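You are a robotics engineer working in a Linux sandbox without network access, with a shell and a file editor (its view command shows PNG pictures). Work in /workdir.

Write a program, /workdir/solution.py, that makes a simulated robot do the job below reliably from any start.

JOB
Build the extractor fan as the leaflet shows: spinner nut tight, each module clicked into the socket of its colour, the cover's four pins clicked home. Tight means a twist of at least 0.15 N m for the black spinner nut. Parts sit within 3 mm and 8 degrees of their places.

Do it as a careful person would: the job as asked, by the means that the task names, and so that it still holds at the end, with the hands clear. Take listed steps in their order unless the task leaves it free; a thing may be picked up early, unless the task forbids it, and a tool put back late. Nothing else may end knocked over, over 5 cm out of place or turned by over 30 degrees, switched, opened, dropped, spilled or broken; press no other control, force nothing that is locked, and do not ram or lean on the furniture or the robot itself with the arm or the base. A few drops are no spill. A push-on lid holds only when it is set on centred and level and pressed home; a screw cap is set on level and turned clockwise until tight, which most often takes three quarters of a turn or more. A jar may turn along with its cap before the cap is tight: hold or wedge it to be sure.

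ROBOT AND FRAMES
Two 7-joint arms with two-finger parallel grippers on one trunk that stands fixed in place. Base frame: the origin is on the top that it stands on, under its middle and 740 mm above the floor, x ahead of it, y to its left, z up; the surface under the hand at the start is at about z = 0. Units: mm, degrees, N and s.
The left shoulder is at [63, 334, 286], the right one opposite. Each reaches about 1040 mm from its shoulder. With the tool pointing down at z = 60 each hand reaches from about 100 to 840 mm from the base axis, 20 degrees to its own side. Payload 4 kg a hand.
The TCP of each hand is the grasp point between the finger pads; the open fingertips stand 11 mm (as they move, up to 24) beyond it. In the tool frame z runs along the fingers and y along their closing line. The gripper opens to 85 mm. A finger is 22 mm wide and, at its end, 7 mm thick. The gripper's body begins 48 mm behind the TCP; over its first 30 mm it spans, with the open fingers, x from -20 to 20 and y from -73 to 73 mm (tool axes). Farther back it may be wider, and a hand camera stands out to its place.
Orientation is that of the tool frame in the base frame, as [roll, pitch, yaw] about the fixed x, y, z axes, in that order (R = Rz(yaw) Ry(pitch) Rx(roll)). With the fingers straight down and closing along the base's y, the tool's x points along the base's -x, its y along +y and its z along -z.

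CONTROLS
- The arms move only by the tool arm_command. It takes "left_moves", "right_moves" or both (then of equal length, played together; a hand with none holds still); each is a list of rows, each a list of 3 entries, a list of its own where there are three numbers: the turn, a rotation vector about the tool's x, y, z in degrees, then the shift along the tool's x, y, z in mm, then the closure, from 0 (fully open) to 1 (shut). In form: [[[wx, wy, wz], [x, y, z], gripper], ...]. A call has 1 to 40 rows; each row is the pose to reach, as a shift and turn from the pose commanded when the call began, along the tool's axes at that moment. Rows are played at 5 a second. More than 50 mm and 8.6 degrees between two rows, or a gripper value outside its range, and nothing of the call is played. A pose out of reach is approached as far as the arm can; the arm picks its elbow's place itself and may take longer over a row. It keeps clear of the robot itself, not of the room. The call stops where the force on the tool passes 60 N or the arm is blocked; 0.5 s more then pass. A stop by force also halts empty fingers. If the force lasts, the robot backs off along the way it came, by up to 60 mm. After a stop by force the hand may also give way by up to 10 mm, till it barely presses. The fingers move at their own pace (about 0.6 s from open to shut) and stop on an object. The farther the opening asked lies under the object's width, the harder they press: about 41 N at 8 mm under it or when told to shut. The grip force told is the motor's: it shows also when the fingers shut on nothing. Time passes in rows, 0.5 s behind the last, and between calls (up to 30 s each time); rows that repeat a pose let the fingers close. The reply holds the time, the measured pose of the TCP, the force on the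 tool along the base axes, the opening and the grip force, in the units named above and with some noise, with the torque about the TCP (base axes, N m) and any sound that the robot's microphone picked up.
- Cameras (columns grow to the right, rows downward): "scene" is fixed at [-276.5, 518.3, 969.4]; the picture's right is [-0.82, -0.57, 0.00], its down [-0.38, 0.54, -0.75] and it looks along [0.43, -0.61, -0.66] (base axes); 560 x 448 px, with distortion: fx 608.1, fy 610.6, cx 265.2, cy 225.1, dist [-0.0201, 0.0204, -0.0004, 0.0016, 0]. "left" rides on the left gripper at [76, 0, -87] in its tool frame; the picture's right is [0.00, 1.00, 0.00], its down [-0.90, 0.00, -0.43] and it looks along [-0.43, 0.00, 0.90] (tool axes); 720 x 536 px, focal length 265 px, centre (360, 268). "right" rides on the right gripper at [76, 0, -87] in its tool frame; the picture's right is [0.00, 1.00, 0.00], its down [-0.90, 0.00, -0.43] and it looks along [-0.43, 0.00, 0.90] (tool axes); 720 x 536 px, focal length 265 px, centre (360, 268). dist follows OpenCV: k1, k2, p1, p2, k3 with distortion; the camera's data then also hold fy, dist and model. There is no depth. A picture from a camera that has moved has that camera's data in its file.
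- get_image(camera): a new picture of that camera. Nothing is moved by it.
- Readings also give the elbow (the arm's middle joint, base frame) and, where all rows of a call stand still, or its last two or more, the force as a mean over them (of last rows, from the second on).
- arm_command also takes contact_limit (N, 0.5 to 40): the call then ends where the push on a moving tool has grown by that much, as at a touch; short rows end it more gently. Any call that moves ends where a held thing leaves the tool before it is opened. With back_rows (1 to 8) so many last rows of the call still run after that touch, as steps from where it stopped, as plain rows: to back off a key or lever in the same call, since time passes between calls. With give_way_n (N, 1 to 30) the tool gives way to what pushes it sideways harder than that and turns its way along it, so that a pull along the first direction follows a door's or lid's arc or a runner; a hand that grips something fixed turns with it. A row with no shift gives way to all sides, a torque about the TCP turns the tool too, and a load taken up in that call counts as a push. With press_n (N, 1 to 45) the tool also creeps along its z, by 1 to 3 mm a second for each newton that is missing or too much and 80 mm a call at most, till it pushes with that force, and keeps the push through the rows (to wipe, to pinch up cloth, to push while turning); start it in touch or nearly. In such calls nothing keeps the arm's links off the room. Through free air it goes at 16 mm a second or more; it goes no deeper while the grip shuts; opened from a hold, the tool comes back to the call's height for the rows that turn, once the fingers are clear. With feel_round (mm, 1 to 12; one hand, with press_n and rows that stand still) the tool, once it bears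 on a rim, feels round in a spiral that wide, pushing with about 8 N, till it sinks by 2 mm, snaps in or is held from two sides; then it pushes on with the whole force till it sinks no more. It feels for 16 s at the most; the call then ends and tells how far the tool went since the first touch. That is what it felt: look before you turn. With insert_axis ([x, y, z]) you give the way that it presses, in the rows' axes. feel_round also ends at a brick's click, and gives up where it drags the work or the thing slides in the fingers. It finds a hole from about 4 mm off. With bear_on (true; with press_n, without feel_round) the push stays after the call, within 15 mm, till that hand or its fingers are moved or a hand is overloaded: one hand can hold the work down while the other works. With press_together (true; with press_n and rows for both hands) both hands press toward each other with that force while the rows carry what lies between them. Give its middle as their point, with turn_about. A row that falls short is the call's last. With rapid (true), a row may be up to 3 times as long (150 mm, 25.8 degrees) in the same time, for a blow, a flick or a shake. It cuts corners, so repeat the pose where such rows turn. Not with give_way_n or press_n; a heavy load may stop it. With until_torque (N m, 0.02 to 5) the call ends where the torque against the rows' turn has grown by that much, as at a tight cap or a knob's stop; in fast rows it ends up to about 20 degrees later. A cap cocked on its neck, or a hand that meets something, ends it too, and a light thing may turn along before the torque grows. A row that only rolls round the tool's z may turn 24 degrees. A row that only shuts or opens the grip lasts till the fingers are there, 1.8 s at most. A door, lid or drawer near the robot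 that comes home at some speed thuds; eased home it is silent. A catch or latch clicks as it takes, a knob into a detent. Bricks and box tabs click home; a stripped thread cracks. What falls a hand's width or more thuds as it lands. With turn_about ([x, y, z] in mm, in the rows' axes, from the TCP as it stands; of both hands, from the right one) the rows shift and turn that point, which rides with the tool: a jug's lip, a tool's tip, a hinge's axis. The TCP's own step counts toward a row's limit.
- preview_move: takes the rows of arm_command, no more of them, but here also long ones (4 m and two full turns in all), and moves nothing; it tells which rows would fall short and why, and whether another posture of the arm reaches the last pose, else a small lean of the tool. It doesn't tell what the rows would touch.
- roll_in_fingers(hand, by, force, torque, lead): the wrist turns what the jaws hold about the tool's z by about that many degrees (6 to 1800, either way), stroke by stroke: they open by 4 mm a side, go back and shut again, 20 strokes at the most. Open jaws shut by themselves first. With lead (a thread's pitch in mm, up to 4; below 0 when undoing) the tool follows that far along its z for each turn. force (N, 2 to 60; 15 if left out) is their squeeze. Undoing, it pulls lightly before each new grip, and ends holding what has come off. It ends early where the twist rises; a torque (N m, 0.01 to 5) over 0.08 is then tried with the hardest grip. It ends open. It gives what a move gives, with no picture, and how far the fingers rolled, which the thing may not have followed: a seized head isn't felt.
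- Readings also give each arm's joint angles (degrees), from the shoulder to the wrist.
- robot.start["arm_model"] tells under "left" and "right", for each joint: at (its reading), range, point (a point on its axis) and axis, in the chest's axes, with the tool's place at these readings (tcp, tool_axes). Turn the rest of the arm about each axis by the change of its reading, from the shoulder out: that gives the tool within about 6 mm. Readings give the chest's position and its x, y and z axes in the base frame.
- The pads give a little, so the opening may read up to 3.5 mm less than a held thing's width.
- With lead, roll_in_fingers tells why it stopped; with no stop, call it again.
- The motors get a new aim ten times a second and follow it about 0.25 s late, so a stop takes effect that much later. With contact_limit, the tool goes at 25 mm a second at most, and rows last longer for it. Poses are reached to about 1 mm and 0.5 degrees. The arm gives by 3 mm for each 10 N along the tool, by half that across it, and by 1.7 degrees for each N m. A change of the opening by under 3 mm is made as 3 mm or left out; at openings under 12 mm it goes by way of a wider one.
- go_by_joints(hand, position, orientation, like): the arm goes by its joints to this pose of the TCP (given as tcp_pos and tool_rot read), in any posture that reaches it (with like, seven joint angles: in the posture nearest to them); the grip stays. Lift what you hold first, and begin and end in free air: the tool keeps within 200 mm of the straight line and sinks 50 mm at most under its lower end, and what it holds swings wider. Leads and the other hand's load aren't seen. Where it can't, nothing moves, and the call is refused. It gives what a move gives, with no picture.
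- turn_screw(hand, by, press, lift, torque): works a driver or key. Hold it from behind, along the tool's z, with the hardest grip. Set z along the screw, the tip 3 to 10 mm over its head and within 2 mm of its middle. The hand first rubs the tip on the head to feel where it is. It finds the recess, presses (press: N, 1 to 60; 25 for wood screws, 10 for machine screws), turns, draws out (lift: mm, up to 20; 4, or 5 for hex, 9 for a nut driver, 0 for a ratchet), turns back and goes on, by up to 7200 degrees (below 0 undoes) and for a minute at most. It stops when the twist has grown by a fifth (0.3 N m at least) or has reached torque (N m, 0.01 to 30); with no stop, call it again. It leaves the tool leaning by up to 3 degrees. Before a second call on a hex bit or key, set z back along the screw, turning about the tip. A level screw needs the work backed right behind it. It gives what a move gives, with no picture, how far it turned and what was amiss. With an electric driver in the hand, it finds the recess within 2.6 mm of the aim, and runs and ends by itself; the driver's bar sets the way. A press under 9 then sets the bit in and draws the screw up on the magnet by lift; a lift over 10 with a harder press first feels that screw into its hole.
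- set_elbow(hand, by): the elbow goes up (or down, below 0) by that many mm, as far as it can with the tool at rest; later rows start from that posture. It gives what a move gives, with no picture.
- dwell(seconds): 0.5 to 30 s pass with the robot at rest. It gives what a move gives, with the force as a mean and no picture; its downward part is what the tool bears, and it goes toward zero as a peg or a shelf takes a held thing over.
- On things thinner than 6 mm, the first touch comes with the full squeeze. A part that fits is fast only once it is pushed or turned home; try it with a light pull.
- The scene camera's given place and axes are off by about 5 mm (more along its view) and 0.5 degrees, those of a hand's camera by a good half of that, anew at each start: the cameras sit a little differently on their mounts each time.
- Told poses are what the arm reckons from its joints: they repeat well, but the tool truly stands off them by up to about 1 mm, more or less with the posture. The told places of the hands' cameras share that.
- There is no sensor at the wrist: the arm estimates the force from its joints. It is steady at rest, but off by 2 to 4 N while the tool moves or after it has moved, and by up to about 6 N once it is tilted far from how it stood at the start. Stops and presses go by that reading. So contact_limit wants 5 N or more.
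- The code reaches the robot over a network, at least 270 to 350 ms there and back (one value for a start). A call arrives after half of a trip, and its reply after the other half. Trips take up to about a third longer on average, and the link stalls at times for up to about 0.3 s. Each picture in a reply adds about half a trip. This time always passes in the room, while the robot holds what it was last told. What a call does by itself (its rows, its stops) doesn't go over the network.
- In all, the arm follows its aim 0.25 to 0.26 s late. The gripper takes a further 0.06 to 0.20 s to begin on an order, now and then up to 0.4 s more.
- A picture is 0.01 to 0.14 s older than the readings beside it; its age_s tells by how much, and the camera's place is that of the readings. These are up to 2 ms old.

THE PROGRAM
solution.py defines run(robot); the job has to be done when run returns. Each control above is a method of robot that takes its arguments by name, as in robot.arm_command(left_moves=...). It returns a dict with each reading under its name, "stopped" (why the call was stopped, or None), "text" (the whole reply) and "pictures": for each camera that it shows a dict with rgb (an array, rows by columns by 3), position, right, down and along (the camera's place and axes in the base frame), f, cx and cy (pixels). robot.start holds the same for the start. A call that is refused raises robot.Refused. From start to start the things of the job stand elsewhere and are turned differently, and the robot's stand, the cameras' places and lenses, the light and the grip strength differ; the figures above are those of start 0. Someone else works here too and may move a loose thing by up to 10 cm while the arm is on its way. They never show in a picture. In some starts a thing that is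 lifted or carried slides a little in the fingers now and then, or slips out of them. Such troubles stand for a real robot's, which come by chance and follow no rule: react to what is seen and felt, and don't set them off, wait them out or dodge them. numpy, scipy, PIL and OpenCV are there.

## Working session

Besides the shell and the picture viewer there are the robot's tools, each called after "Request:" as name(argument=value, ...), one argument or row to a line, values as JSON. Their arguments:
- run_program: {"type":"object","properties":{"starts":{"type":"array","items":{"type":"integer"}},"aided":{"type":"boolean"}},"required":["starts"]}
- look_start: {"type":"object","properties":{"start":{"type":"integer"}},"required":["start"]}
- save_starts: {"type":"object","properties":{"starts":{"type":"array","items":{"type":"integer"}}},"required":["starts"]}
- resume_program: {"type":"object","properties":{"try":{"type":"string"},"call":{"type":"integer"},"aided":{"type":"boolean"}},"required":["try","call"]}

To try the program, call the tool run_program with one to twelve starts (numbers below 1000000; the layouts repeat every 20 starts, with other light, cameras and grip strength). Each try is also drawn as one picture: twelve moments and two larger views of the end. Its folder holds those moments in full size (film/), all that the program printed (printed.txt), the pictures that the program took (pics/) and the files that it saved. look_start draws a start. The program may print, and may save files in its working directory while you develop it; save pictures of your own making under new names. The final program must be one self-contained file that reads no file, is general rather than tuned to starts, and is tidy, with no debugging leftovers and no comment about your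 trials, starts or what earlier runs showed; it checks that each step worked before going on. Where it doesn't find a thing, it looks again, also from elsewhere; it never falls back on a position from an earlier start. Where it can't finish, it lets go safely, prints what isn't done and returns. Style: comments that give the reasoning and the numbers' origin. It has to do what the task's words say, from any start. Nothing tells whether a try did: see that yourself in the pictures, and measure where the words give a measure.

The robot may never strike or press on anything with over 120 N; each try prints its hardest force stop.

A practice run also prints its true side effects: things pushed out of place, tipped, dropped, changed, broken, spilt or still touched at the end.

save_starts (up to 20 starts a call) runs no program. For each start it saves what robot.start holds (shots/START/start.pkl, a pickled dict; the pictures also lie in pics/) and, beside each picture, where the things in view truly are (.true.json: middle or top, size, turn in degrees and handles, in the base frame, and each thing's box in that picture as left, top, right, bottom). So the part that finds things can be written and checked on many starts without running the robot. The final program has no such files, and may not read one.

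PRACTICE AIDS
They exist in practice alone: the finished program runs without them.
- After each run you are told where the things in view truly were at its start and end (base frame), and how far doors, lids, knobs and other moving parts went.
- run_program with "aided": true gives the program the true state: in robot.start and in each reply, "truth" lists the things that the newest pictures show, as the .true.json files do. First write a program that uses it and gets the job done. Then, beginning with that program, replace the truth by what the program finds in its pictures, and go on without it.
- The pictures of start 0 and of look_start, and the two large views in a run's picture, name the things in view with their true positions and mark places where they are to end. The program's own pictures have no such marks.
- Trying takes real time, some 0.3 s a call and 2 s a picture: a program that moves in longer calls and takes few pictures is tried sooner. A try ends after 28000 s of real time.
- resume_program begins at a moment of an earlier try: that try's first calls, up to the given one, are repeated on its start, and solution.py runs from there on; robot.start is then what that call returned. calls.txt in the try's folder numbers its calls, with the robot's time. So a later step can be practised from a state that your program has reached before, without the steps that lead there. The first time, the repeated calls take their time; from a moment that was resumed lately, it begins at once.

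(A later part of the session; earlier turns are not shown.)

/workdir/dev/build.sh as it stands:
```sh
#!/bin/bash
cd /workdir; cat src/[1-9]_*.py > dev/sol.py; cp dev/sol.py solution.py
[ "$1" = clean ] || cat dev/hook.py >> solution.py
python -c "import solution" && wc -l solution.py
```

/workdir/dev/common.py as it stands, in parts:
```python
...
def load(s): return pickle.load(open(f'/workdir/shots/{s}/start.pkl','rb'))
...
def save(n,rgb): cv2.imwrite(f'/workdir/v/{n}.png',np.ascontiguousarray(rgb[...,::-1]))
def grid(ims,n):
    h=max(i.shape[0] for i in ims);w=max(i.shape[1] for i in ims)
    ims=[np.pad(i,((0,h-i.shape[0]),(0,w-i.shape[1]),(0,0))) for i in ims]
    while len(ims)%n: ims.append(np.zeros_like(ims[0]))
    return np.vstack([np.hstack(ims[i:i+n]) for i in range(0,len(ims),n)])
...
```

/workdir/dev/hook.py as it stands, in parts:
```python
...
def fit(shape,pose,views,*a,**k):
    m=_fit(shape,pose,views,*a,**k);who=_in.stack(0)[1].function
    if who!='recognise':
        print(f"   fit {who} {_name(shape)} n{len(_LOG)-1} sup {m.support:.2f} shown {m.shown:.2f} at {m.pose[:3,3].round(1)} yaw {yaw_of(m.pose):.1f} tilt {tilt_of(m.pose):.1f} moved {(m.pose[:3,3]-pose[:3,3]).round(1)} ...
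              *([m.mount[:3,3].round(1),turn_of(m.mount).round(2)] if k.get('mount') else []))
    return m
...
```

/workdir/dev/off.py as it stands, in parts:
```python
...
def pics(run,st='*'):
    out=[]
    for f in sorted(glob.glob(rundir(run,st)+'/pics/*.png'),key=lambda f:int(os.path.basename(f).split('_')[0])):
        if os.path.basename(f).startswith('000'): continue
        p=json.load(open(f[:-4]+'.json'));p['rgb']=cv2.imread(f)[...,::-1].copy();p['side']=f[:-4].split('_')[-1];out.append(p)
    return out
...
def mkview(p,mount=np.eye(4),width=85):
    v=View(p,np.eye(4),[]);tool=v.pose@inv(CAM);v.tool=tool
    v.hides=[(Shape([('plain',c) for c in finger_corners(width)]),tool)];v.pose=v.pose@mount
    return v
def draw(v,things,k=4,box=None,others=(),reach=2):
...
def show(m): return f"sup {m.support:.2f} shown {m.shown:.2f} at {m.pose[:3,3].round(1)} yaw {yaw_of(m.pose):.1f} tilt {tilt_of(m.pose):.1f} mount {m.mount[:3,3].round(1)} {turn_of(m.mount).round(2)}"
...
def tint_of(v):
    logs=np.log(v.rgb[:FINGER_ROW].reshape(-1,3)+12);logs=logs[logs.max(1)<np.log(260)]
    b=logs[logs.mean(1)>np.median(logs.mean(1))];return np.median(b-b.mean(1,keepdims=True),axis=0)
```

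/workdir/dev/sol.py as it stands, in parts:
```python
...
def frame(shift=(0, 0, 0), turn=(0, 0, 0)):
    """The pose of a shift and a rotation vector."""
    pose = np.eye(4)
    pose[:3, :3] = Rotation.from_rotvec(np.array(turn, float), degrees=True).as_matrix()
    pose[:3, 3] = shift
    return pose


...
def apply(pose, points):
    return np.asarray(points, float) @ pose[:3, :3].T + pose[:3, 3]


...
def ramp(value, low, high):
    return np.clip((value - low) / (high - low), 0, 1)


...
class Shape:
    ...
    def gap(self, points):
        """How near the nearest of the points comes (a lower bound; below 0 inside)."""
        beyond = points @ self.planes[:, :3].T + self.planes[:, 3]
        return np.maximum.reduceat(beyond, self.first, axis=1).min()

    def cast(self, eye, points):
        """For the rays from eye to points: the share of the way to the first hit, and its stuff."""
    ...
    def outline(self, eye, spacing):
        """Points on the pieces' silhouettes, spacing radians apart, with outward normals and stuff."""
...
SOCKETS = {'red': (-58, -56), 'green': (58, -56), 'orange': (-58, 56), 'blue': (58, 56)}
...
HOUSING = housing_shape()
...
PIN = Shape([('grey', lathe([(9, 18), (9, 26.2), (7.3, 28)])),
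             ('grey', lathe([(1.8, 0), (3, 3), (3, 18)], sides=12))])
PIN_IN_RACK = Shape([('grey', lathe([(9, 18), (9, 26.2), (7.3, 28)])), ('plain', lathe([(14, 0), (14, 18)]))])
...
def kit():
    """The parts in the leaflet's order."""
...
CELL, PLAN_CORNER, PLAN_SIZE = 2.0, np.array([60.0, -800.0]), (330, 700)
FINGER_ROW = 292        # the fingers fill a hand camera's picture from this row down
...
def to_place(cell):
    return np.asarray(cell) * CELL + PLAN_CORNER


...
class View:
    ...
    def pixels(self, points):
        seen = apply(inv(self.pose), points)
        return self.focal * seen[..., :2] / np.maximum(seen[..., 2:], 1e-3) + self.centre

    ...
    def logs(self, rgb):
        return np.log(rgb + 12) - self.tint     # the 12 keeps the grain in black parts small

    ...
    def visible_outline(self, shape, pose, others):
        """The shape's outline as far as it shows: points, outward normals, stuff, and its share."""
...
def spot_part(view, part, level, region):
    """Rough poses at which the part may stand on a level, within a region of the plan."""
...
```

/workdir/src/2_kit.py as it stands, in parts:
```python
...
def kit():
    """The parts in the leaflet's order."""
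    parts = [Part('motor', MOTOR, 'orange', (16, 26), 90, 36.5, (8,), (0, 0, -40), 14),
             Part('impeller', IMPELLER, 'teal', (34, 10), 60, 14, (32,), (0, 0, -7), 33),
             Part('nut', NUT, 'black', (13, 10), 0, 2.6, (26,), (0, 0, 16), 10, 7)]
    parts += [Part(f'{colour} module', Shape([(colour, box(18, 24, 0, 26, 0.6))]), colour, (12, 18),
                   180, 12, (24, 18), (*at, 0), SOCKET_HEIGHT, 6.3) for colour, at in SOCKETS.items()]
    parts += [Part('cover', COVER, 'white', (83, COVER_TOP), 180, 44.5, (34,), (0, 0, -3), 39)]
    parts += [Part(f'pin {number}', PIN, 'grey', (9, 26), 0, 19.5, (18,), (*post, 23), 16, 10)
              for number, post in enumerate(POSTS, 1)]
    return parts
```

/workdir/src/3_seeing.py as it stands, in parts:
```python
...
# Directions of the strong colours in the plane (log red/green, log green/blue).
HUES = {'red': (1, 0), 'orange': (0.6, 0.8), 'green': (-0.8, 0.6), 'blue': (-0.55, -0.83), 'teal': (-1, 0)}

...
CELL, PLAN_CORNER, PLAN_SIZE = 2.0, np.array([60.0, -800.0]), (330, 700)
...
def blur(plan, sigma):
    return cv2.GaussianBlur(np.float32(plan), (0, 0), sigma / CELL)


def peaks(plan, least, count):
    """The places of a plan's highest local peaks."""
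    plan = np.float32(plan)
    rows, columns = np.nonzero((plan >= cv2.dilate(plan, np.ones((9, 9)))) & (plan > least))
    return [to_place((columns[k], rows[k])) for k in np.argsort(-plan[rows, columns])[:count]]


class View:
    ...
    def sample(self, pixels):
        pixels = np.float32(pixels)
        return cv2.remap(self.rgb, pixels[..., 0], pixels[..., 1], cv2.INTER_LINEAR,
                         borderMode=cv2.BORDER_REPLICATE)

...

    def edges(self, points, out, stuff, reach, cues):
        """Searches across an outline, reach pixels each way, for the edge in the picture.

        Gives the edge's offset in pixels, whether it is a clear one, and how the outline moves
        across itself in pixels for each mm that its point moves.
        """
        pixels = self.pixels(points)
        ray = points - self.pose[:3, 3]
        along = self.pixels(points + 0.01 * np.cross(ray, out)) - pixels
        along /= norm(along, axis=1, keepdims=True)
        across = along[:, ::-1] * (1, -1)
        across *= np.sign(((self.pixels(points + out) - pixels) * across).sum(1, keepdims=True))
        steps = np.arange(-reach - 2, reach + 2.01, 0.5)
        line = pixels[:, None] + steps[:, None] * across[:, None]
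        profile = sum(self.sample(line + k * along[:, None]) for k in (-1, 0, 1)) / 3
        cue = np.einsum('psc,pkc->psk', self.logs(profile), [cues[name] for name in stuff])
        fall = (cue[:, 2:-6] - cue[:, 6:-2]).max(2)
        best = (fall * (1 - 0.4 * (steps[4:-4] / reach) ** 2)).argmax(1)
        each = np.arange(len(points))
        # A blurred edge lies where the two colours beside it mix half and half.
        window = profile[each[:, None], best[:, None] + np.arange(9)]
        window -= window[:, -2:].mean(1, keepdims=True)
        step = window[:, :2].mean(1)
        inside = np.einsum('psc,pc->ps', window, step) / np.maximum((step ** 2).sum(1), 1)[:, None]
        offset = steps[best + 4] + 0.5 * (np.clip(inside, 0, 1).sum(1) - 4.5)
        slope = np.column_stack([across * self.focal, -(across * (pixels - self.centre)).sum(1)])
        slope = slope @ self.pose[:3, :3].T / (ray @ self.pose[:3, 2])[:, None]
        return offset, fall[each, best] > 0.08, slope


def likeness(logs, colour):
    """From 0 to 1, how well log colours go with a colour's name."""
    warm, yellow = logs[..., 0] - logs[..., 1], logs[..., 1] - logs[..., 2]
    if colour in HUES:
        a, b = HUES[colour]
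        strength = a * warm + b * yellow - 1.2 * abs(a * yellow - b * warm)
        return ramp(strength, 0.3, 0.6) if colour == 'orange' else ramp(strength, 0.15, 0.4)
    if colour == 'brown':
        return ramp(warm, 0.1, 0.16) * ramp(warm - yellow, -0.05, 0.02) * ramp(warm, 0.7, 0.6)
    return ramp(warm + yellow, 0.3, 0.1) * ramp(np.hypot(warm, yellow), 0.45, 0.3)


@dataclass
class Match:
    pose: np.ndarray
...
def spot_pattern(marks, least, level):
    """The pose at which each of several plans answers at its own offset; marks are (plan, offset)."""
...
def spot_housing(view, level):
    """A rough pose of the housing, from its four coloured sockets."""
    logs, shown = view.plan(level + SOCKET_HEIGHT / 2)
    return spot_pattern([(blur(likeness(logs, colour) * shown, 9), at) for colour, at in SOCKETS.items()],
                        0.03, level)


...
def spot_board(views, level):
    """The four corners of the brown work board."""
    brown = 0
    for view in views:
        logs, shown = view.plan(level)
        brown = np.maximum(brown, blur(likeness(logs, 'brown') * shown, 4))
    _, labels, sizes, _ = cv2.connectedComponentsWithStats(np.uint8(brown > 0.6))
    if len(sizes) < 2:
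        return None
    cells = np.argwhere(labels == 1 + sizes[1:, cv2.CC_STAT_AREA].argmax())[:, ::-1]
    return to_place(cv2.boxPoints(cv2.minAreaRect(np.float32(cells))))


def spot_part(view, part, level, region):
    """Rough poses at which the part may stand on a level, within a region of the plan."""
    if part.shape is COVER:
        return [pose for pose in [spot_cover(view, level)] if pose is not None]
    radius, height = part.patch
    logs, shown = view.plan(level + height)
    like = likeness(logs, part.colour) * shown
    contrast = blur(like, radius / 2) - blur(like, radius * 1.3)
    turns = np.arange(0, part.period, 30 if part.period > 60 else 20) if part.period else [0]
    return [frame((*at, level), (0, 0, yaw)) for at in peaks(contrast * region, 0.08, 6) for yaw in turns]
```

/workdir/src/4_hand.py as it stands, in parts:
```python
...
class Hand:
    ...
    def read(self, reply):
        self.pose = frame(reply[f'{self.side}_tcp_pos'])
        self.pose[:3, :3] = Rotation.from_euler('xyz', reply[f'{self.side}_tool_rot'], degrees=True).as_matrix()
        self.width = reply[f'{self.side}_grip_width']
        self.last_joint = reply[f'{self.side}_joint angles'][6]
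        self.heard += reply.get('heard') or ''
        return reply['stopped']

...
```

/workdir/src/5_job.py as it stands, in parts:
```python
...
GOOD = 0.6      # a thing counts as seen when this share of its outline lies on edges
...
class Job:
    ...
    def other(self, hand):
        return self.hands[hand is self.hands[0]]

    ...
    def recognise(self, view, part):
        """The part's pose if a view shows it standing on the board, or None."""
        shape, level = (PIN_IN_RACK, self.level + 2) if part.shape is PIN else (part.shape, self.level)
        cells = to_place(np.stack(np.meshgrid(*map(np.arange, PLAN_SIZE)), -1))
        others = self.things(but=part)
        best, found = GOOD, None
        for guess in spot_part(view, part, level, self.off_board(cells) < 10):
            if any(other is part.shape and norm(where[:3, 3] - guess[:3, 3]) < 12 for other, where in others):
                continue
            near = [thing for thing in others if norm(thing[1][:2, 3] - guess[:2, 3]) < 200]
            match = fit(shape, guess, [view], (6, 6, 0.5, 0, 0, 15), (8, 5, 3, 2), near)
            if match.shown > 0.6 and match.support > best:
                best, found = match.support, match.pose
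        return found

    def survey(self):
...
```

Request:
save_starts(
  starts=[120,121,122,123,124,125,126,127,128,129,130,131,132,133,134,135,136,137,138,139],
)

```text
shots/120: start.pkl, pics/000_scene.true.json, pics/000_right.true.json, pics/000_left.true.json
shots/121: start.pkl, pics/000_scene.true.json, pics/000_right.true.json, pics/000_left.true.json
shots/122: start.pkl, pics/000_scene.true.json, pics/000_right.true.json, pics/000_left.true.json
shots/123: start.pkl, pics/000_scene.true.json, pics/000_right.true.json, pics/000_left.true.json
shots/124: start.pkl, pics/000_scene.true.json, pics/000_right.true.json, pics/000_left.true.json
shots/125: start.pkl, pics/000_scene.true.json, pics/000_right.true.json, pics/000_left.true.json
shots/126: start.pkl, pics/000_scene.true.json, pics/000_right.true.json, pics/000_left.true.json
shots/127: start.pkl, pics/000_scene.true.json, pics/000_right.true.json, pics/000_left.true.json
shots/128: start.pkl, pics/000_scene.true.json, pics/000_right.true.json, pics/000_left.true.json
shots/129: start.pkl, pics/000_scene.true.json, pics/000_right.true.json, pics/000_left.true.json
shots/130: start.pkl, pics/000_scene.true.json, pics/000_right.true.json, pics/000_left.true.json
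shots/131: start.pkl, pics/000_scene.true.json, pics/000_right.true.json, pics/000_left.true.json
shots/132: start.pkl, pics/000_scene.true.json, pics/000_right.true.json, pics/000_left.true.json
shots/133: start.pkl, pics/000_scene.true.json, pics/000_right.true.json, pics/000_left.true.json
shots/134: start.pkl, pics/000_scene.true.json, pics/000_right.true.json, pics/000_left.true.json
shots/135: start.pkl, pics/000_scene.true.json, pics/000_right.true.json, pics/000_left.true.json
shots/136: start.pkl, pics/000_scene.true.json, pics/000_right.true.json, pics/000_left.true.json
shots/137: start.pkl, pics/000_scene.true.json, pics/000_right.true.json, pics/000_left.true.json
shots/138: start.pkl, pics/000_scene.true.json, pics/000_right.true.json, pics/000_left.true.json
shots/139: start.pkl, pics/000_scene.true.json, pics/000_right.true.json, pics/000_left.true.json
```

```bash
cd /workdir/dev; cat >> off.py <<'EOF'
TRUE={'motor':(415,-10,9),'impeller':(227,60,9),'nut':(415,-90,9),'blue module':(195,-28,9),'green module':(195,-84,9),'orange module':(245,-28,9),'red module':(245,-84,9),'cover':(331,-420,9),'pin 1':(201,-355,11),'pin 2':(201,-400,11),'pin 3':(201,-445,11),'pin 4':(201,-490,11)}
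def shots():
    for s in sorted(map(int,os.listdir('/workdir/shots'))):
        st=pickle.load(open(f'/workdir/shots/{s}/start.pkl','rb'))
        for c in ('left','right'):
            v=mkview(st['pictures'][c]);v.tint=tint_of(v);v.name=f'{s}{c[0]}';yield v
def inview(v,p,m=10):
    u=v.pixels(np.array(p,float));return m<u[0]<720-m and m<u[1]<FINGER_ROW-m
EOF
cat > t5.py <<'EOF'
from off import *
parts={p.name:p for p in kit()};D={}
cnt=0
for v in shots():
    H=frame((265,-210,53))
    for n,at in TRUE.items():
        p=parts[n]
        if n=='cover' or not inview(v,np.add(at,(0,0,15)),15): continue
        sh=PIN_IN_RACK if p.shape is PIN else p.shape
        m=fit(sh,frame(at),[v],(6,6,.5,0,0,5),(8,5,3,2),[(HOUSING,H)])
        if m.support<0.5 or m.shown<0.6: D.setdefault('bad '+n[:3],[]).append((v.name,round(m.support,2),round(m.shown,2)));continue
        P,o,st,_=v.visible_outline(sh,m.pose,[]);c=v.pixels(P);lo,hi=c.min(0).astype(int),c.max(0).astype(int)
        g=np.stack(np.meshgrid(np.arange(lo[0],hi[0]+1),np.arange(lo[1],hi[1]+1)),-1).reshape(-1,2)
        pts=apply(v.pose,np.c_[(g-v.centre)/v.focal*300,np.full(len(g),300)])
        way,stuff=sh.cast(apply(inv(m.pose),v.pose[:3,3]),apply(inv(m.pose),pts))
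        k=np.isfinite(way)&(stuff==p.colour)
        l=v.logs(v.rgb[g[k,1],g[k,0]]);l=np.median(l,0)
        D.setdefault(n[:6] if n[:3]!='pin' else 'pin',[]).append((l[0]-l[1],l[1]-l[2],l.mean(),m.support))
    for at in ((330,-60,9),(330,40,9),(410,-200,9),(410,-290,9)):
        if inview(v,at):
            u=v.pixels(np.array(at,float)).astype(int);l=v.logs(v.rgb[u[1]-3:u[1]+4,u[0]-3:u[0]+4].mean((0,1)));D.setdefault('board',[]).append((l[0]-l[1],l[1]-l[2],l.mean(),1))
np.set_printoptions(precision=2,suppress=True)
for k,x in D.items():
    if k.startswith('bad'): print(k,len(x),x[:8]);continue
    x=np.array(x);a=np.degrees(np.arctan2(x[:,1],x[:,0]));mag=np.hypot(x[:,0],x[:,1])
    q=lambda z:np.percentile(z,(0,5,50,95,100))
    print(k,len(x),'warm',q(x[:,0]),'yel',q(x[:,1]),'ang',q(a if k!='impell' else a%360).round(),'mag',q(mag),'L',q(x[:,2]),'sup',q(x[:,3]))
EOF
python t5.py
```

```text
motor 99 warm [0.32 0.34 0.4  0.45 0.47] yel [0.22 0.26 0.31 0.37 0.4 ] ang [30. 34. 38. 45. 48.] mag [0.41 0.45 0.51 0.57 0.59] L [4.08 4.26 4.59 4.87 5.02] sup [0.64 0.79 0.88 0.94 0.96]
nut 113 warm [-0.02 -0.01  0.03  0.09  0.11] yel [-0.09 -0.06 -0.02  0.01  0.02] ang [-118. -100.  -32.   14.   49.] mag [0.01 0.02 0.04 0.09 0.11] L [3.92 4.07 4.3  4.54 4.68] sup [0.62 0.76 1.   1.   1.  ]
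board 376 warm [0.17 0.18 0.2  0.22 0.23] yel [0.02 0.06 0.09 0.11 0.14] ang [ 5. 16. 23. 27. 34.] mag [0.17 0.19 0.22 0.24 0.26] L [4.21 4.4  4.64 4.83 5.08] sup [1. 1. 1. 1. 1.]
green  18 warm [-0.36 -0.35 -0.2  -0.12 -0.04] yel [0.17 0.18 0.28 0.35 0.47] ang [102. 116. 125. 142. 142.] mag [0.18 0.23 0.34 0.48 0.54] L [4.07 4.29 4.73 5.11 5.13] sup [0.69 0.76 0.89 0.96 1.  ]
orange 55 warm [0.32 0.36 0.45 0.58 0.62] yel [0.36 0.4  0.5  0.58 0.7 ] ang [36. 38. 48. 54. 56.] mag [0.54 0.57 0.68 0.81 0.93] L [4.06 4.1  4.7  4.94 5.09] sup [0.85 0.9  1.   1.   1.  ]
red mo 44 warm [0.24 0.35 0.67 0.75 0.79] yel [-0.04 -0.02 -0.    0.01  0.02] ang [-7. -4. -0.  1.  2.] mag [0.24 0.35 0.67 0.75 0.79] L [4.42 4.49 4.76 5.12 5.26] sup [0.68 0.81 1.   1.   1.  ]
pin 88 warm [-0.03 -0.02 -0.    0.01  0.02] yel [-0.06 -0.05 -0.03  0.    0.07] ang [-160. -122. -100.   -1.   88.] mag [0.   0.01 0.03 0.06 0.07] L [4.61 4.91 5.24 5.38 5.46] sup [0.5  0.92 1.   1.   1.  ]
bad red 22 [('3r', np.float64(0.55), np.float64(0.46)), ('6r', np.float64(1.0), np.float64(0.58)), ('9r', 0, 0), ('13r', np.float64(0.85), np.float64(0.54)), ('100r', np.float64(1.0), np.float64(0.48)), ('102r', np.float64(1.0), np.float64(0.57)), ('103r', 0, 0), ('108r', np.float64(0.79), np.float64(0.56))]
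bad mot 3 [('4r', np.float64(0.85), np.float64(0.54)), ('115r', np.float64(0.97), np.float64(0.58)), ('138r', np.float64(0.94), np.float64(0.52))]
impell 3 warm [-0.8  -0.8  -0.79 -0.77 -0.77] yel [-0.03 -0.02 -0.01 -0.01 -0.01] ang [181. 181. 181. 182. 182.] mag [0.77 0.77 0.79 0.8  0.8 ] L [4.7  4.7  4.72 4.74 4.74] sup [1. 1. 1. 1. 1.]
blue m 9 warm [-0.35 -0.32 -0.21 -0.11 -0.09] yel [-0.44 -0.44 -0.43 -0.32 -0.27] ang [-131. -129. -116. -105. -102.] mag [0.34 0.38 0.48 0.51 0.53] L [3.71 3.88 4.48 4.91 4.99] sup [0.81 0.84 0.91 1.   1.  ]
bad gre 3 [('9r', np.float64(0.35), np.float64(0.8)), ('104r', np.float64(0.4), np.float64(0.43)), ('112r', np.float64(1.0), np.float64(0.5))]
bad pin 4 [('9r', np.float64(0.45), np.float64(1.0)), ('108r', np.float64(0.44), np.float64(1.0)), ('131r', np.float64(0.44), np.float64(1.0)), ('131r', np.float64(0.47), np.float64(1.0))]
bad blu 1 [('112r', np.float64(0.87), np.float64(0.58))]
```

```bash
cd /workdir; python - <<'EOF'
p='src/3_seeing.py';s=open(p).read()
a=s.index("def likeness");b=s.index("@dataclass\nclass Match")
s=s[:a]+'''def likeness(logs, colour):
    """How strongly log colours lean toward a named colour; 0 for other colours."""
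    warm, yellow = logs[..., 0] - logs[..., 1], logs[..., 1] - logs[..., 2]
    if colour not in HUES:      # black and grey have less colour than the board, which has 0.22
        return np.maximum(0.3 - np.hypot(warm, yellow), 0)
    a, b = HUES[colour]
    return np.maximum(a * warm + b * yellow - 1.2 * abs(a * yellow - b * warm), 0)


'''+s[b:]
s=s.replace("HUES = {'red': (1, 0), 'orange': (0.6, 0.8), 'green': (-0.8, 0.6), 'blue': (-0.55, -0.83), 'teal': (-1, 0)}",
"HUES = {'red': (1, 0), 'brown': (0.92, 0.39), 'orange': (0.72, 0.69), 'green': (-0.64, 0.77),\n        'teal': (-1, 0), 'blue': (-0.47, -0.88)}")
s=s.replace('''    return spot_pattern([(blur(likeness(logs, colour) * shown, 9), at) for colour, at in SOCKETS.items()],
                        0.03, level)''','''    marks = []
    for colour, at in SOCKETS.items():
        # The top-hat keeps the sockets' thin walls and drops wide patches such as the board.
        walls = cv2.morphologyEx(blur(likeness(logs, colour), 1.5), cv2.MORPH_TOPHAT, np.ones((7, 7)))
        marks.append((blur(walls * shown, 9), at))
    return spot_pattern(marks, 0.004, level)''')
s=s.replace("np.uint8(brown > 0.6)","np.uint8(brown > 0.11)")
s=s.replace("peaks(contrast * region, 0.08, 6)","peaks(contrast * region, 0.03, 6)")
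open(p,'w').write(s)
EOF
dev/build.sh; cd dev; cat > t6.py <<'EOF'
from off import *
import time
parts=kit();R={}
H=frame((265,-210,53))
j=Job.__new__(Job);j.hands=[];j.parts=parts;j.housing=H;j.level=9;j.board=np.array([(165,-520),(465,-520),(465,105),(165,105.)])
def views():
    yield from shots()
    for run,st in ((13,21),(14,22),(14,23)):
        for i,p in enumerate(pics(run,st)[:8]):
            v=mkview(p);v.tint=tint_of(v);v.name=f'r{st}.{i}';yield v
for v in views():
    if all(inview(v,apply(H,(*at,0)),12) for at in SOCKETS.values()):
        g=spot_housing(v,53)
        m=g is not None and fit(HOUSING,g,[v],(8,8,4,.3,.3,5),(8,5,3,2))
        R.setdefault('housing',[]).append((v.name,bool(m and m.support>GOOD and norm(m.pose[:3,3]-H[:3,3])<12)))
    for p in parts: p.pose=None
    for p in parts:
        p.pose=j.recognise(v,p)
        key=p.name if p.shape is not PIN else 'pin'
        if p.pose is not None:
            ok=any(norm(p.pose[:2,3]-at[:2])<12 for n,at in TRUE.items() if n.startswith(key))
            if not ok: R.setdefault('FALSE '+key,[]).append((v.name,p.pose[:2,3].round().tolist(),0)[:2]+(0,))
    for p in parts:
        at=TRUE[p.name]
        if all(inview(v,q,2) for q in apply(frame(at),p.shape.corners)):
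            sh=PIN_IN_RACK if p.shape is PIN else p.shape
            if v.visible_outline(sh,frame(at),[(HOUSING,H)]+[(q.shape,frame(TRUE[q.name])) for q in parts if q is not p])[3]>0.75:
                R.setdefault(p.name if p.shape is not PIN else 'pin',[]).append((v.name,any(q.shape is p.shape and q.pose is not None and norm(q.pose[:2,3]-at[:2])<12 for q in parts)))
for k,x in R.items(): print(k,sum(t[-1] for t in x),'/',len(x),[t[:-1] if len(t)>2 else t[0] for t in x if not t[-1]][:14])
EOF
time python t6.py
```

```text
1064 solution.py
motor 63 / 100 ['1l', '2l', '3l', '7l', '9l', '9r', '13l', '14l', '15l', '17l', '18l', '101l', '102l', '105l']
nut 110 / 127 ['7r', '18l', '18r', '19l', '19r', '108r', '111l', '111r', '113r', '114r', '116r', '123r', '131r', '132l']
housing 31 / 33 ['9r', 'r21.2']
FALSE pin 0 / 14 [('0r', [415.0, -103.0]), ('2r', [412.0, -104.0]), ('5r', [411.0, 103.0]), ('5r', [383.0, 103.0]), ('12r', [414.0, -117.0]), ('13r', [412.0, -102.0]), ('14l', [410.0, -6.0]), ('107r', [401.0, 86.0]), ('118r', [409.0, -101.0]), ('126l', [414.0, -88.0]), ('132r', [349.0, -277.0]), ('135r', [422.0, -112.0]), ('r21.7', [405.0, -40.0]), ('r23.3', [408.0, 102.0])]
green module 8 / 18 ['0r', '3r', '19r', '107r', '108r', '109r', '113r', '116r', '119r', '133r']
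orange module 45 / 58 ['5r', '14r', '18r', '100r', '107r', '108r', '110r', '112r', '118r', '133r', 'r21.1', 'r21.3', 'r21.6']
cover 51 / 53 ['3r', '9r']
pin 52 / 128 ['0r', '0r', '0r', '3r', '5r', '5r', '5r', '6r', '9r', '9r', '9r', '11r', '11r', '11r']
FALSE orange module 0 / 13 [('1r', [268.0, -515.0]), ('5r', [246.0, -47.0]), ('8r', [243.0, -516.0]), ('9r', [247.0, -50.0]), ('13r', [233.0, -519.0]), ('17r', [248.0, -49.0]), ('107r', [246.0, -58.0]), ('108r', [254.0, -40.0]), ('116r', [246.0, -49.0]), ('121r', [275.0, -521.0]), ('131r', [254.0, -57.0]), ('133r', [249.0, -47.0]), ('r21.1', [245.0, -9.0])]
red module 41 / 44 ['107r', 'r21.6', 'r22.0']
impeller 7 / 7 []
blue module 12 / 13 ['14r']
FALSE motor 0 / 3 [('9r', [413.0, -22.0]), ('114r', [411.0, -22.0]), ('123r', [414.0, -27.0])]
FALSE blue module 0 / 4 [('18l', [415.0, -92.0]), ('111l', [420.0, -91.0]), ('137l', [414.0, -94.0]), ('r21.1', [201.0, -45.0])]
FALSE nut 0 / 2 [('114r', [411.0, -102.0]), ('123r', [414.0, -105.0])]
FALSE red module 0 / 1 [('r23.5', [198.0, -518.0])]
real	2m49.604s
user	2m45.396s
sys	0m10.884s
```

```bash
cd /workdir/dev; cat > t7.py <<'EOF'
from off import *
parts={p.name:p for p in kit()}
H=frame((265,-210,53));board=np.ones(PLAN_SIZE[::-1])
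V={v.name:v for v in shots()}
ims=[]
for vn,n in (('1l','motor'),('7l','motor'),('18l','nut'),('7r','nut'),('111r','nut'),('0r','green module'),('19r','green module'),('5r','orange module'),('14r','orange module'),('0r','pin 1'),('5r','pin 2'),('11r','pin 3')):
    v=V[vn];p=parts[n];at=np.array(TRUE[n],float);sh=PIN_IN_RACK if p.shape is PIN else p.shape
    cells = to_place(np.stack(np.meshgrid(*map(np.arange, PLAN_SIZE)), -1))
    gs=spot_part(v,p,at[2],(cells[...,0]>155)&(cells[...,0]<475)&(cells[...,1]>-530)&(cells[...,1]<115))
    m=fit(sh,frame(at),[v],(6,6,.5,0,0,5),(8,5,3,2),[(HOUSING,H)])
    near=sorted(gs,key=lambda g:norm(g[:2,3]-at[:2]))[:1]
    print(vn,n,show(m)[:60],'nearest cand',[(g[:2,3]-m.pose[:2,3]).round() for g in near],[tuple(g[:2,3].astype(int).tolist()) for g in gs[::max(1,len(gs)//6)]])
    c=v.pixels(at+(0,0,15)).astype(int);ims.append(draw(v,[(sh,m.pose)],4,box=[max(c[0]-40,0),max(c[1]-40,0),c[0]+40,c[1]+40],others=[(HOUSING,H)]))
save('m',grid(ims,6))
EOF
python t7.py
```

```text
1l motor sup 0.93 shown 1.00 at [418.4  -7.8   9. ] yaw 0.1 tilt 0.0  nearest cand [array([-12.,   2.])] [(430, -6), (352, -172), (352, -204), (352, -230), (424, -372), (406, -6)]
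7l motor sup 0.89 shown 1.00 at [413.1 -10.9   9. ] yaw 0.3 tilt 0.0  nearest cand [array([-163.,  -19.])] [(250, -30), (226, -476), (442, -490), (224, -394), (224, -412), (224, -332)]
18l nut sup 1.00 shown 1.00 at [415.1 -91.5   9. ] yaw -0.0 tilt 0.0 nearest cand [array([ 1., 81.])] [(228, 114), (404, 114), (228, -150), (250, -518), (416, -10), (226, -302)]
7r nut sup 1.00 shown 1.00 at [412.5 -83.6   9. ] yaw 0.1 tilt 0.0  nearest cand [array([-82., -12.])] [(296, -262), (298, -330), (298, -204), (298, -144), (330, -96), (328, -262)]
111r nut sup 1.00 shown 1.00 at [415.  -79.6   9. ] yaw -0.2 tilt 0.0 nearest cand [array([  3., 106.])] [(426, 114), (226, -258), (418, 26), (462, 114), (224, -164), (226, -528)]
0r green module sup 0.78 shown 0.82 at [195.2 -80.2   9. ] yaw 0.3 tilt 0.0  nearest cand [array([  1., -12.])] [(196, -92), (196, -92), (326, -232), (326, -232), (328, -262), (328, -262)]
19r green module sup 0.96 shown 1.00 at [195.4 -77.2   9. ] yaw 0.4 tilt 0.0  nearest cand [array([  3., -15.])] [(198, -92), (198, -92), (328, -232), (328, -232), (328, -262), (328, -262)]
5r orange module sup 1.00 shown 1.00 at [245.5 -22.5   9. ] yaw -0.1 tilt 0.0 nearest cand [array([  1., -14.])] [(246, -36), (416, -10), (196, -124), (442, -512), (184, 56), (186, 90)]
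14r orange module sup 1.00 shown 1.00 at [249.1 -26.9   9. ] yaw 2.2 tilt 0.0  nearest cand [array([  1., -15.])] [(250, -42), (422, -14), (200, -116), (204, -146), (306, -288), (258, -288)]
0r pin 1 sup 1.00 shown 1.00 at [ 201.8 -352.4   11. ] yaw -0.0 tilt  nearest cand [array([0., 0.])] [(418, -4), (262, -92), (412, -102), (202, -352), (178, -56), (412, 82)]
5r pin 2 sup 1.00 shown 1.00 at [ 201.  -397.5   11. ] yaw 0.1 tilt 0 nearest cand [array([ 1., 46.])] [(408, 98), (340, 98), (382, 98), (418, -2), (202, -352), (344, -280)]
11r pin 3 sup 1.00 shown 1.00 at [ 204.8 -442.7   11. ] yaw 0.2 tilt 0 nearest cand [array([ 1., 89.])] [(418, -8), (382, 78), (260, -102), (414, 78), (192, -278), (206, -354)]
```

View /workdir/v/m.png

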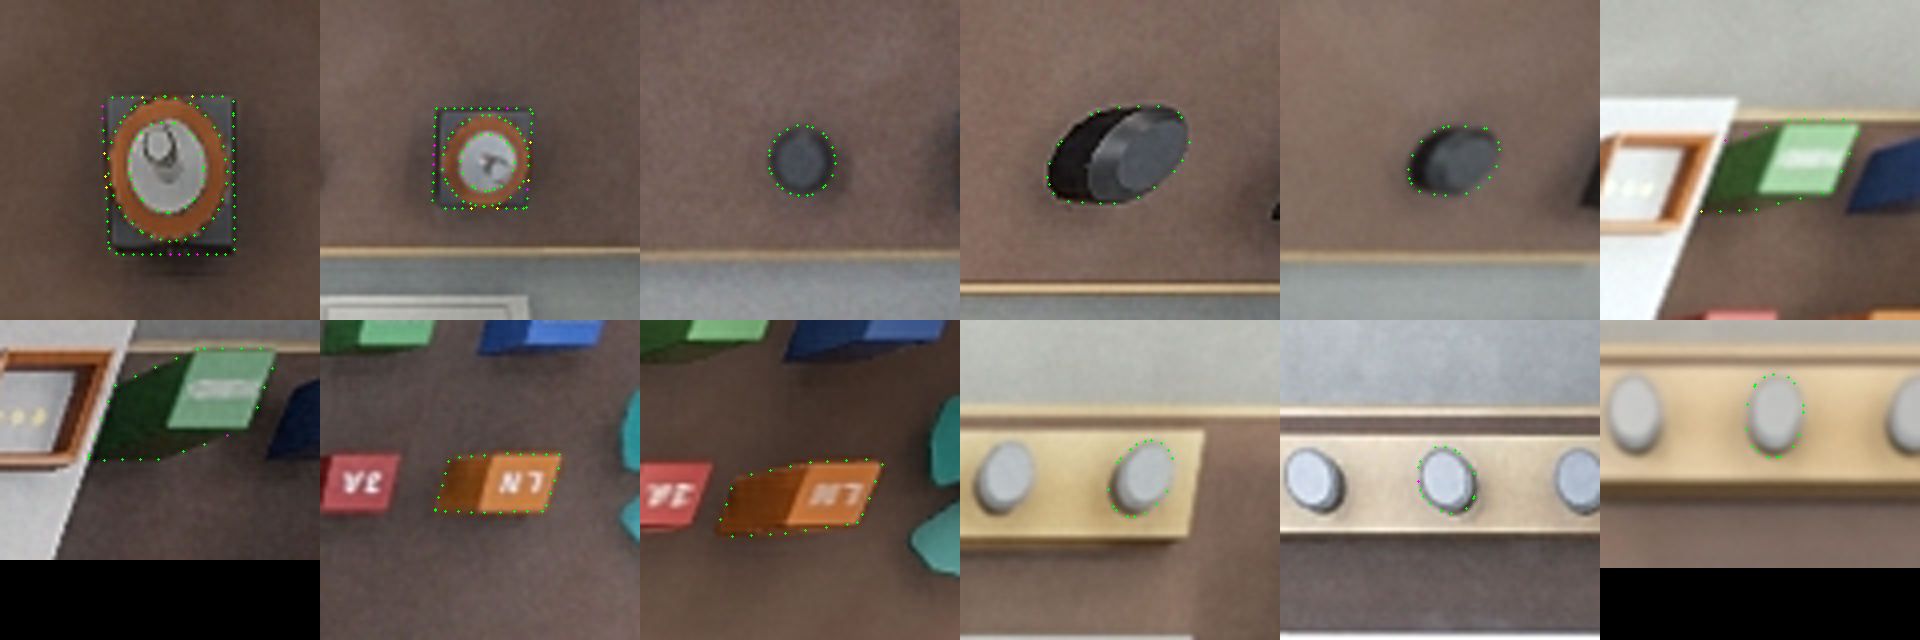

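```bash
cd /workdir; python - <<'EOF'
p='src/3_seeing.py';s=open(p).read()
a=s.index("    like = likeness(logs, part.colour) * shown");b=s.index("    turns = np.arange")
s=s[:a]+'''    # Capped, a top paled by glare counts as much as a side.
    like = blur(np.minimum(likeness(logs, part.colour), 0.3) * shown, 0.7 * radius)
    (yy, xy), (_, xx) = map(np.gradient, np.gradient(like))
    # The lesser curvature is high on a patch, but not along an edge or a line.
    patches = (-(xx + yy) / 2 - np.hypot((xx - yy) / 2, xy)) * (0.7 * radius / CELL) ** 2
'''+s[b:]
s=s.replace("peaks(contrast * region, 0.03, 6)","peaks(patches * region, 0.015, 8)")
s=s.replace('''    def edges(self,''','''    def shows_colour(self, shape, pose, others, colour):
        """Whether a shape has its own colour just inside its outline."""
        points, out, stuff, _ = self.visible_outline(shape, pose, others)
        inside = (points - 2 * out)[stuff == colour]
        return len(inside) > 0 and np.median(likeness(self.logs(self.sample(self.pixels(inside)[None])), colour)) > 0.14

    def edges(self,''')
open(p,'w').write(s)
p='src/2_kit.py';s=open(p).read()
s=s.replace("'orange', (16, 26), 90","'orange', (20, 26), 90").replace("colour, (12, 18),","colour, (14, 15),")
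open(p,'w').write(s)
p='src/5_job.py';s=open(p).read()
s=s.replace('''            if any(other is part.shape and norm(where[:3, 3] - guess[:3, 3]) < 12 for other, where in others):
                continue
''','''            middle = apply(guess, [(0, 0, part.patch[1])])
            if any(other.gap(apply(inv(where), middle)) < 3 for other, where in others):
                continue
''')
s=s.replace("            if match.shown > 0.6 and match.support > best:\n","            if match.shown > 0.6 and match.support > best and view.shows_colour(shape, match.pose, near, part.colour):\n")
s=s.replace("(6, 6, 0.5, 0, 0, 15), (8, 5, 3, 2), near)","(6, 6, 1, 0, 0, 15), (8, 6, 4, 2.5, 2), near)")
s=s.replace("best, found = match.support, match.pose\n        return found","best, found = match.support, match.pose\n        self.dbg = best\n        return found")
open(p,'w').write(s)
EOF
dev/build.sh; cd dev; python - <<'EOF'
s=open('t6.py').read()
s=s.replace("(v.name,p.pose[:2,3].round().tolist(),0)[:2]+(0,)","(v.name,p.pose[:2,3].round().tolist(),round(float(j.dbg),2),0)")
s=s.replace("            if not ok:","            if ok: S.setdefault(key,[]).append(j.dbg)\n            if not ok:").replace("R={}","R={};S={}")
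s+="\nfor k,x in S.items(): print(k,np.percentile(x,(0,3,10,50)).round(2))\n"
open('t6.py','w').write(s)
EOF
time OMP_NUM_THREADS=1 python t6.py
```

```text
1075 solution.py
FALSE pin 0 / 30 [('0l', [415.0, -9.0], 0.64), ('2r', [415.0, -105.0], 0.77), ('4l', [237.0, -201.0], 0.62), ('7l', [414.0, -12.0], 0.65), ('9l', [407.0, -330.0], 0.64), ('11l', [416.0, -12.0], 0.64), ('12r', [414.0, -117.0], 0.8), ('13r', [412.0, -102.0], 0.73), ('13r', [412.0, -2.0], 0.62), ('14l', [410.0, -6.0], 0.61), ('15r', [411.0, -108.0], 0.64), ('18r', [417.0, 8.0], 0.77), ('106r', [416.0, -105.0], 0.64), ('108r', [425.0, -3.0], 0.69)]
motor 10 / 100 ['0l', '0r', '1l', '2l', '3l', '3r', '4l', '5l', '6l', '6r', '7l', '8l', '9l', '9r']
nut 125 / 127 ['114r', '123r']
housing 31 / 33 ['9r', 'r21.2']
green module 17 / 18 ['3r']
orange module 45 / 58 ['11r', '14r', '19r', '108r', '109r', '110r', '111r', '112r', '133r', '134r', '136r', 'r21.1', 'r21.6']
cover 53 / 53 []
pin 120 / 128 ['107r', '108r', '108r', '109r', 'r21.1', 'r22.0', 'r22.0', 'r22.3']
FALSE orange module 0 / 10 [('1r', [266.0, -516.0], 0.64), ('9r', [246.0, -40.0], 0.82), ('11r', [253.0, -53.0], 0.71), ('14r', [251.0, -51.0], 0.87), ('110r', [245.0, -48.0], 0.7), ('111r', [243.0, -16.0], 1.0), ('112r', [433.0, -508.0], 0.66), ('122r', [206.0, -518.0], 0.67), ('133r', [250.0, -54.0], 0.75), ('r21.1', [245.0, -8.0], 0.67)]
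red module 43 / 44 ['r21.6']
FALSE green module 0 / 1 [('3r', [187.0, -67.0], 0.87)]
impeller 7 / 7 []
blue module 13 / 13 []
FALSE motor 0 / 1 [('9r', [413.0, -22.0], 0.86)]
FALSE nut 0 / 2 [('114r', [411.0, -102.0], 0.64), ('123r', [414.0, -104.0], 0.62)]
nut [0.71 0.88 0.95 1.  ]
red module [0.7  0.78 0.89 1.  ]
green module [0.67 0.72 0.84 0.93]
orange module [0.67 0.86 0.94 1.  ]
cover [0.75 0.97 0.99 1.  ]
pin [0.71 0.84 0.91 1.  ]
motor [0.68 0.69 0.77 0.9 ]
impeller [0.96 0.96 0.97 0.99]
blue module [0.68 0.75 0.82 0.94]
real	2m59.388s
user	2m52.202s
sys	0m9.696s
```

```bash
cd /workdir/dev; cat > t7.py <<'EOF'
from off import *
parts={p.name:p for p in kit()}
H=frame((265,-210,53))
V={v.name:v for v in shots()}
cells = to_place(np.stack(np.meshgrid(*map(np.arange, PLAN_SIZE)), -1));reg=(cells[...,0]>155)&(cells[...,0]<475)&(cells[...,1]>-530)&(cells[...,1]<115)
for vn,n in [(x,'motor') for x in ('0l','0r','1l','2l','3l','4l','7l')]+[(x,'orange module') for x in ('11r','14r','19r','108r','111r')]:
    v=V[vn];p=parts[n];at=np.array(TRUE[n],float);sh=p.shape
    gs=spot_part(v,p,at[2],reg)
    m=fit(sh,frame(at),[v],(6,6,.5,0,0,5),(8,5,3,2),[(HOUSING,H)])
    near=sorted(gs,key=lambda g:norm(g[:2,3]-at[:2]))[:1]
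    P,o,st,_=v.visible_outline(sh,m.pose,[])
    print(vn,n,show(m)[:50],'nearest cand',[(g[:2,3]-m.pose[:2,3]).round() for g in near],[np.percentile(likeness(v.logs(v.sample(v.pixels((P-k*o)[st==p.colour])[None])),p.colour),(50,75)).round(2) for k in (1,2,3)])
EOF
python t7.py
```

```text
0l motor sup 0.93 shown 1.00 at [415.3 -10.9   9.1] yaw -0. nearest cand [array([-57.,  89.])] [array([0.48, 0.52]), array([0.56, 0.6 ]), array([0.49, 0.58])]
0r motor sup 0.85 shown 1.00 at [416.7  -6.3   9. ] yaw -0. nearest cand [array([ 13., -12.])] [array([0.52, 0.61]), array([0.49, 0.53]), array([0.19, 0.58])]
1l motor sup 0.93 shown 1.00 at [418.4  -7.8   9. ] yaw 0.1 nearest cand [array([   8., -366.])] [array([0.49, 0.52]), array([0.66, 0.67]), array([0.56, 0.64])]
2l motor sup 0.87 shown 1.00 at [415.9  -7.2   9. ] yaw 0.4 nearest cand [array([ 16., 101.])] [array([0.4 , 0.42]), array([0.38, 0.42]), array([0.12, 0.17])]
3l motor sup 0.89 shown 1.00 at [421.9  -9.4   8.9] yaw -0. nearest cand [array([   8., -419.])] [array([0.49, 0.5 ]), array([0.54, 0.56]), array([0.49, 0.55])]
4l motor sup 0.88 shown 1.00 at [416.5 -10.8   9. ] yaw -2. nearest cand [array([-166.,  -17.])] [array([0.43, 0.46]), array([0.49, 0.53]), array([0.22, 0.31])]
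7l motor sup 0.89 shown 1.00 at [413.1 -10.9   9. ] yaw 0.3 nearest cand [array([-165.,  -19.])] [array([0.39, 0.43]), array([0.45, 0.5 ]), array([0.16, 0.25])]
11r orange module sup 1.00 shown 1.00 at [248.8 -28.4   9. ] yaw -0. nearest cand [array([-5., 18.])] [array([0.57, 0.7 ]), array([0.56, 0.75]), array([0.62, 0.76])]
14r orange module sup 1.00 shown 1.00 at [249.1 -26.9   9. ] yaw 2.2 nearest cand [array([  1., -17.])] [array([0.65, 0.73]), array([0.63, 0.76]), array([0.63, 0.75])]
19r orange module sup 1.00 shown 1.00 at [245.8 -21.1   9. ] yaw 1.4 nearest cand [array([  2., -15.])] [array([0.61, 0.81]), array([0.5 , 0.78]), array([0.49, 0.81])]
108r orange module sup 0.91 shown 1.00 at [253.4 -28.    9. ] yaw 1.1 nearest cand [array([  1., -14.])] [array([0.68, 0.74]), array([0.63, 0.76]), array([0.56, 0.78])]
111r orange module sup 1.00 shown 0.86 at [243.5 -16.9   9.1] yaw -0. nearest cand [array([  3., -15.])] [array([0.61, 0.73]), array([0.73, 0.77]), array([0.75, 0.78])]
```

```bash
cd /workdir; python - <<'EOF'
p='src/3_seeing.py';s=open(p).read()
s=s.replace("""    # Capped, a top paled by glare counts as much as a side.
    like = blur(np.minimum(likeness(logs, part.colour), 0.3) * shown, 0.7 * radius)""","""    # The board has a likeness of 0.1 to several colours. With the cap, a top paled by glare counts fully.
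    like = blur(ramp(likeness(logs, part.colour), 0.12, 0.3) * shown, 0.7 * radius)""")
s=s.replace("peaks(patches * region, 0.015, 8)","peaks(blur(patches.clip(0) * region, radius / 2), 0.02, 8)")
open(p,'w').write(s)
EOF
dev/build.sh; cd dev; sed -i 's/^for v in views():/for v in list(views())[int(sys.argv[1])::2]:/' t6.py; (OMP_NUM_THREADS=1 python t6.py 0 > a0.txt & OMP_NUM_THREADS=1 python t6.py 1 > a1.txt; wait); cat a0.txt; echo; cat a1.txt
```

```text
1075 solution.py
motor 64 / 64 []
nut 69 / 69 []
red module 35 / 35 []
orange module 34 / 34 []
FALSE pin 0 / 11 [('9l', [407.0, -330.0], 0.64), ('15l', [407.0, -331.0], 0.64), ('18l', [415.0, -322.0], 0.62), ('101l', [407.0, -335.0], 0.64), ('112l', [405.0, -327.0], 0.64), ('126l', [414.0, -88.0], 0.61), ('130l', [404.0, -330.0], 0.64), ('139l', [406.0, -333.0], 0.67), ('139l', [415.0, -93.0], 0.65), ('r23.4', [395.0, 1.0], 0.62), ('r23.4', [397.0, -19.0], 0.62)]
housing 4 / 5 ['r21.2']
pin 12 / 16 ['r22.2', 'r23.2', 'r23.2', 'r23.2']
green module 1 / 1 []
blue module 3 / 3 []
cover 2 / 2 []
impeller 2 / 2 []
motor [0.66 0.76 0.82 0.89]
nut [0.95 0.96 0.97 1.  ]
red module [0.7  0.93 0.94 1.  ]
orange module [0.96 0.96 1.   1.  ]
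cover [0.75 0.9  0.97 0.99]
impeller [0.95 0.95 0.95 0.97]
green module [1. 1. 1. 1.]
pin [0.77 0.77 0.8  0.95]
blue module [0.82 0.82 0.82 0.85]

housing 27 / 28 ['9r']
motor 35 / 36 ['9r']
nut 56 / 58 ['114r', '123r']
green module 17 / 17 []
orange module 24 / 24 []
cover 51 / 51 []
pin 111 / 112 ['r21.3']
FALSE pin 0 / 12 [('1r', [418.0, -99.0], 0.86), ('8r', [414.0, -105.0], 0.64), ('12r', [413.0, -117.0], 0.7), ('13r', [412.0, -102.0], 0.87), ('15r', [411.0, -108.0], 0.64), ('106r', [416.0, -106.0], 0.64), ('118r', [409.0, -102.0], 0.73), ('121r', [413.0, -110.0], 0.71), ('127r', [407.0, -102.0], 0.62), ('132r', [349.0, -277.0], 0.71), ('135r', [421.0, -113.0], 0.67), ('r22.1', [257.0, -216.0], 0.73)]
impeller 5 / 5 []
red module 9 / 9 []
blue module 10 / 10 []
FALSE motor 0 / 3 [('9r', [413.0, -22.0], 0.87), ('114r', [411.0, -22.0], 0.77), ('123r', [414.0, -27.0], 0.98)]
FALSE orange module 0 / 2 [('9r', [246.0, -41.0], 0.95), ('123r', [315.0, -289.0], 0.62)]
FALSE nut 0 / 1 [('114r', [411.0, -102.0], 0.64)]
motor [0.68 0.73 0.84 0.9 ]
nut [0.71 0.85 0.9  1.  ]
red module [0.62 0.72 0.83 0.95]
green module [0.69 0.72 0.81 0.94]
orange module [0.88 0.93 0.94 1.  ]
cover [0.98 0.99 0.99 1.  ]
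pin [0.71 0.89 0.94 1.  ]
impeller [0.97 0.97 0.98 0.99]
blue module [0.71 0.76 0.85 0.94]
```

```bash
cd /workdir; sed -i 's/        self.dbg = best\n//; /self.dbg = best/d; s/best, found = GOOD, None/best, found = GOOD + 0.1, None/' src/5_job.py; dev/build.sh
```

```text
1074 solution.py
```

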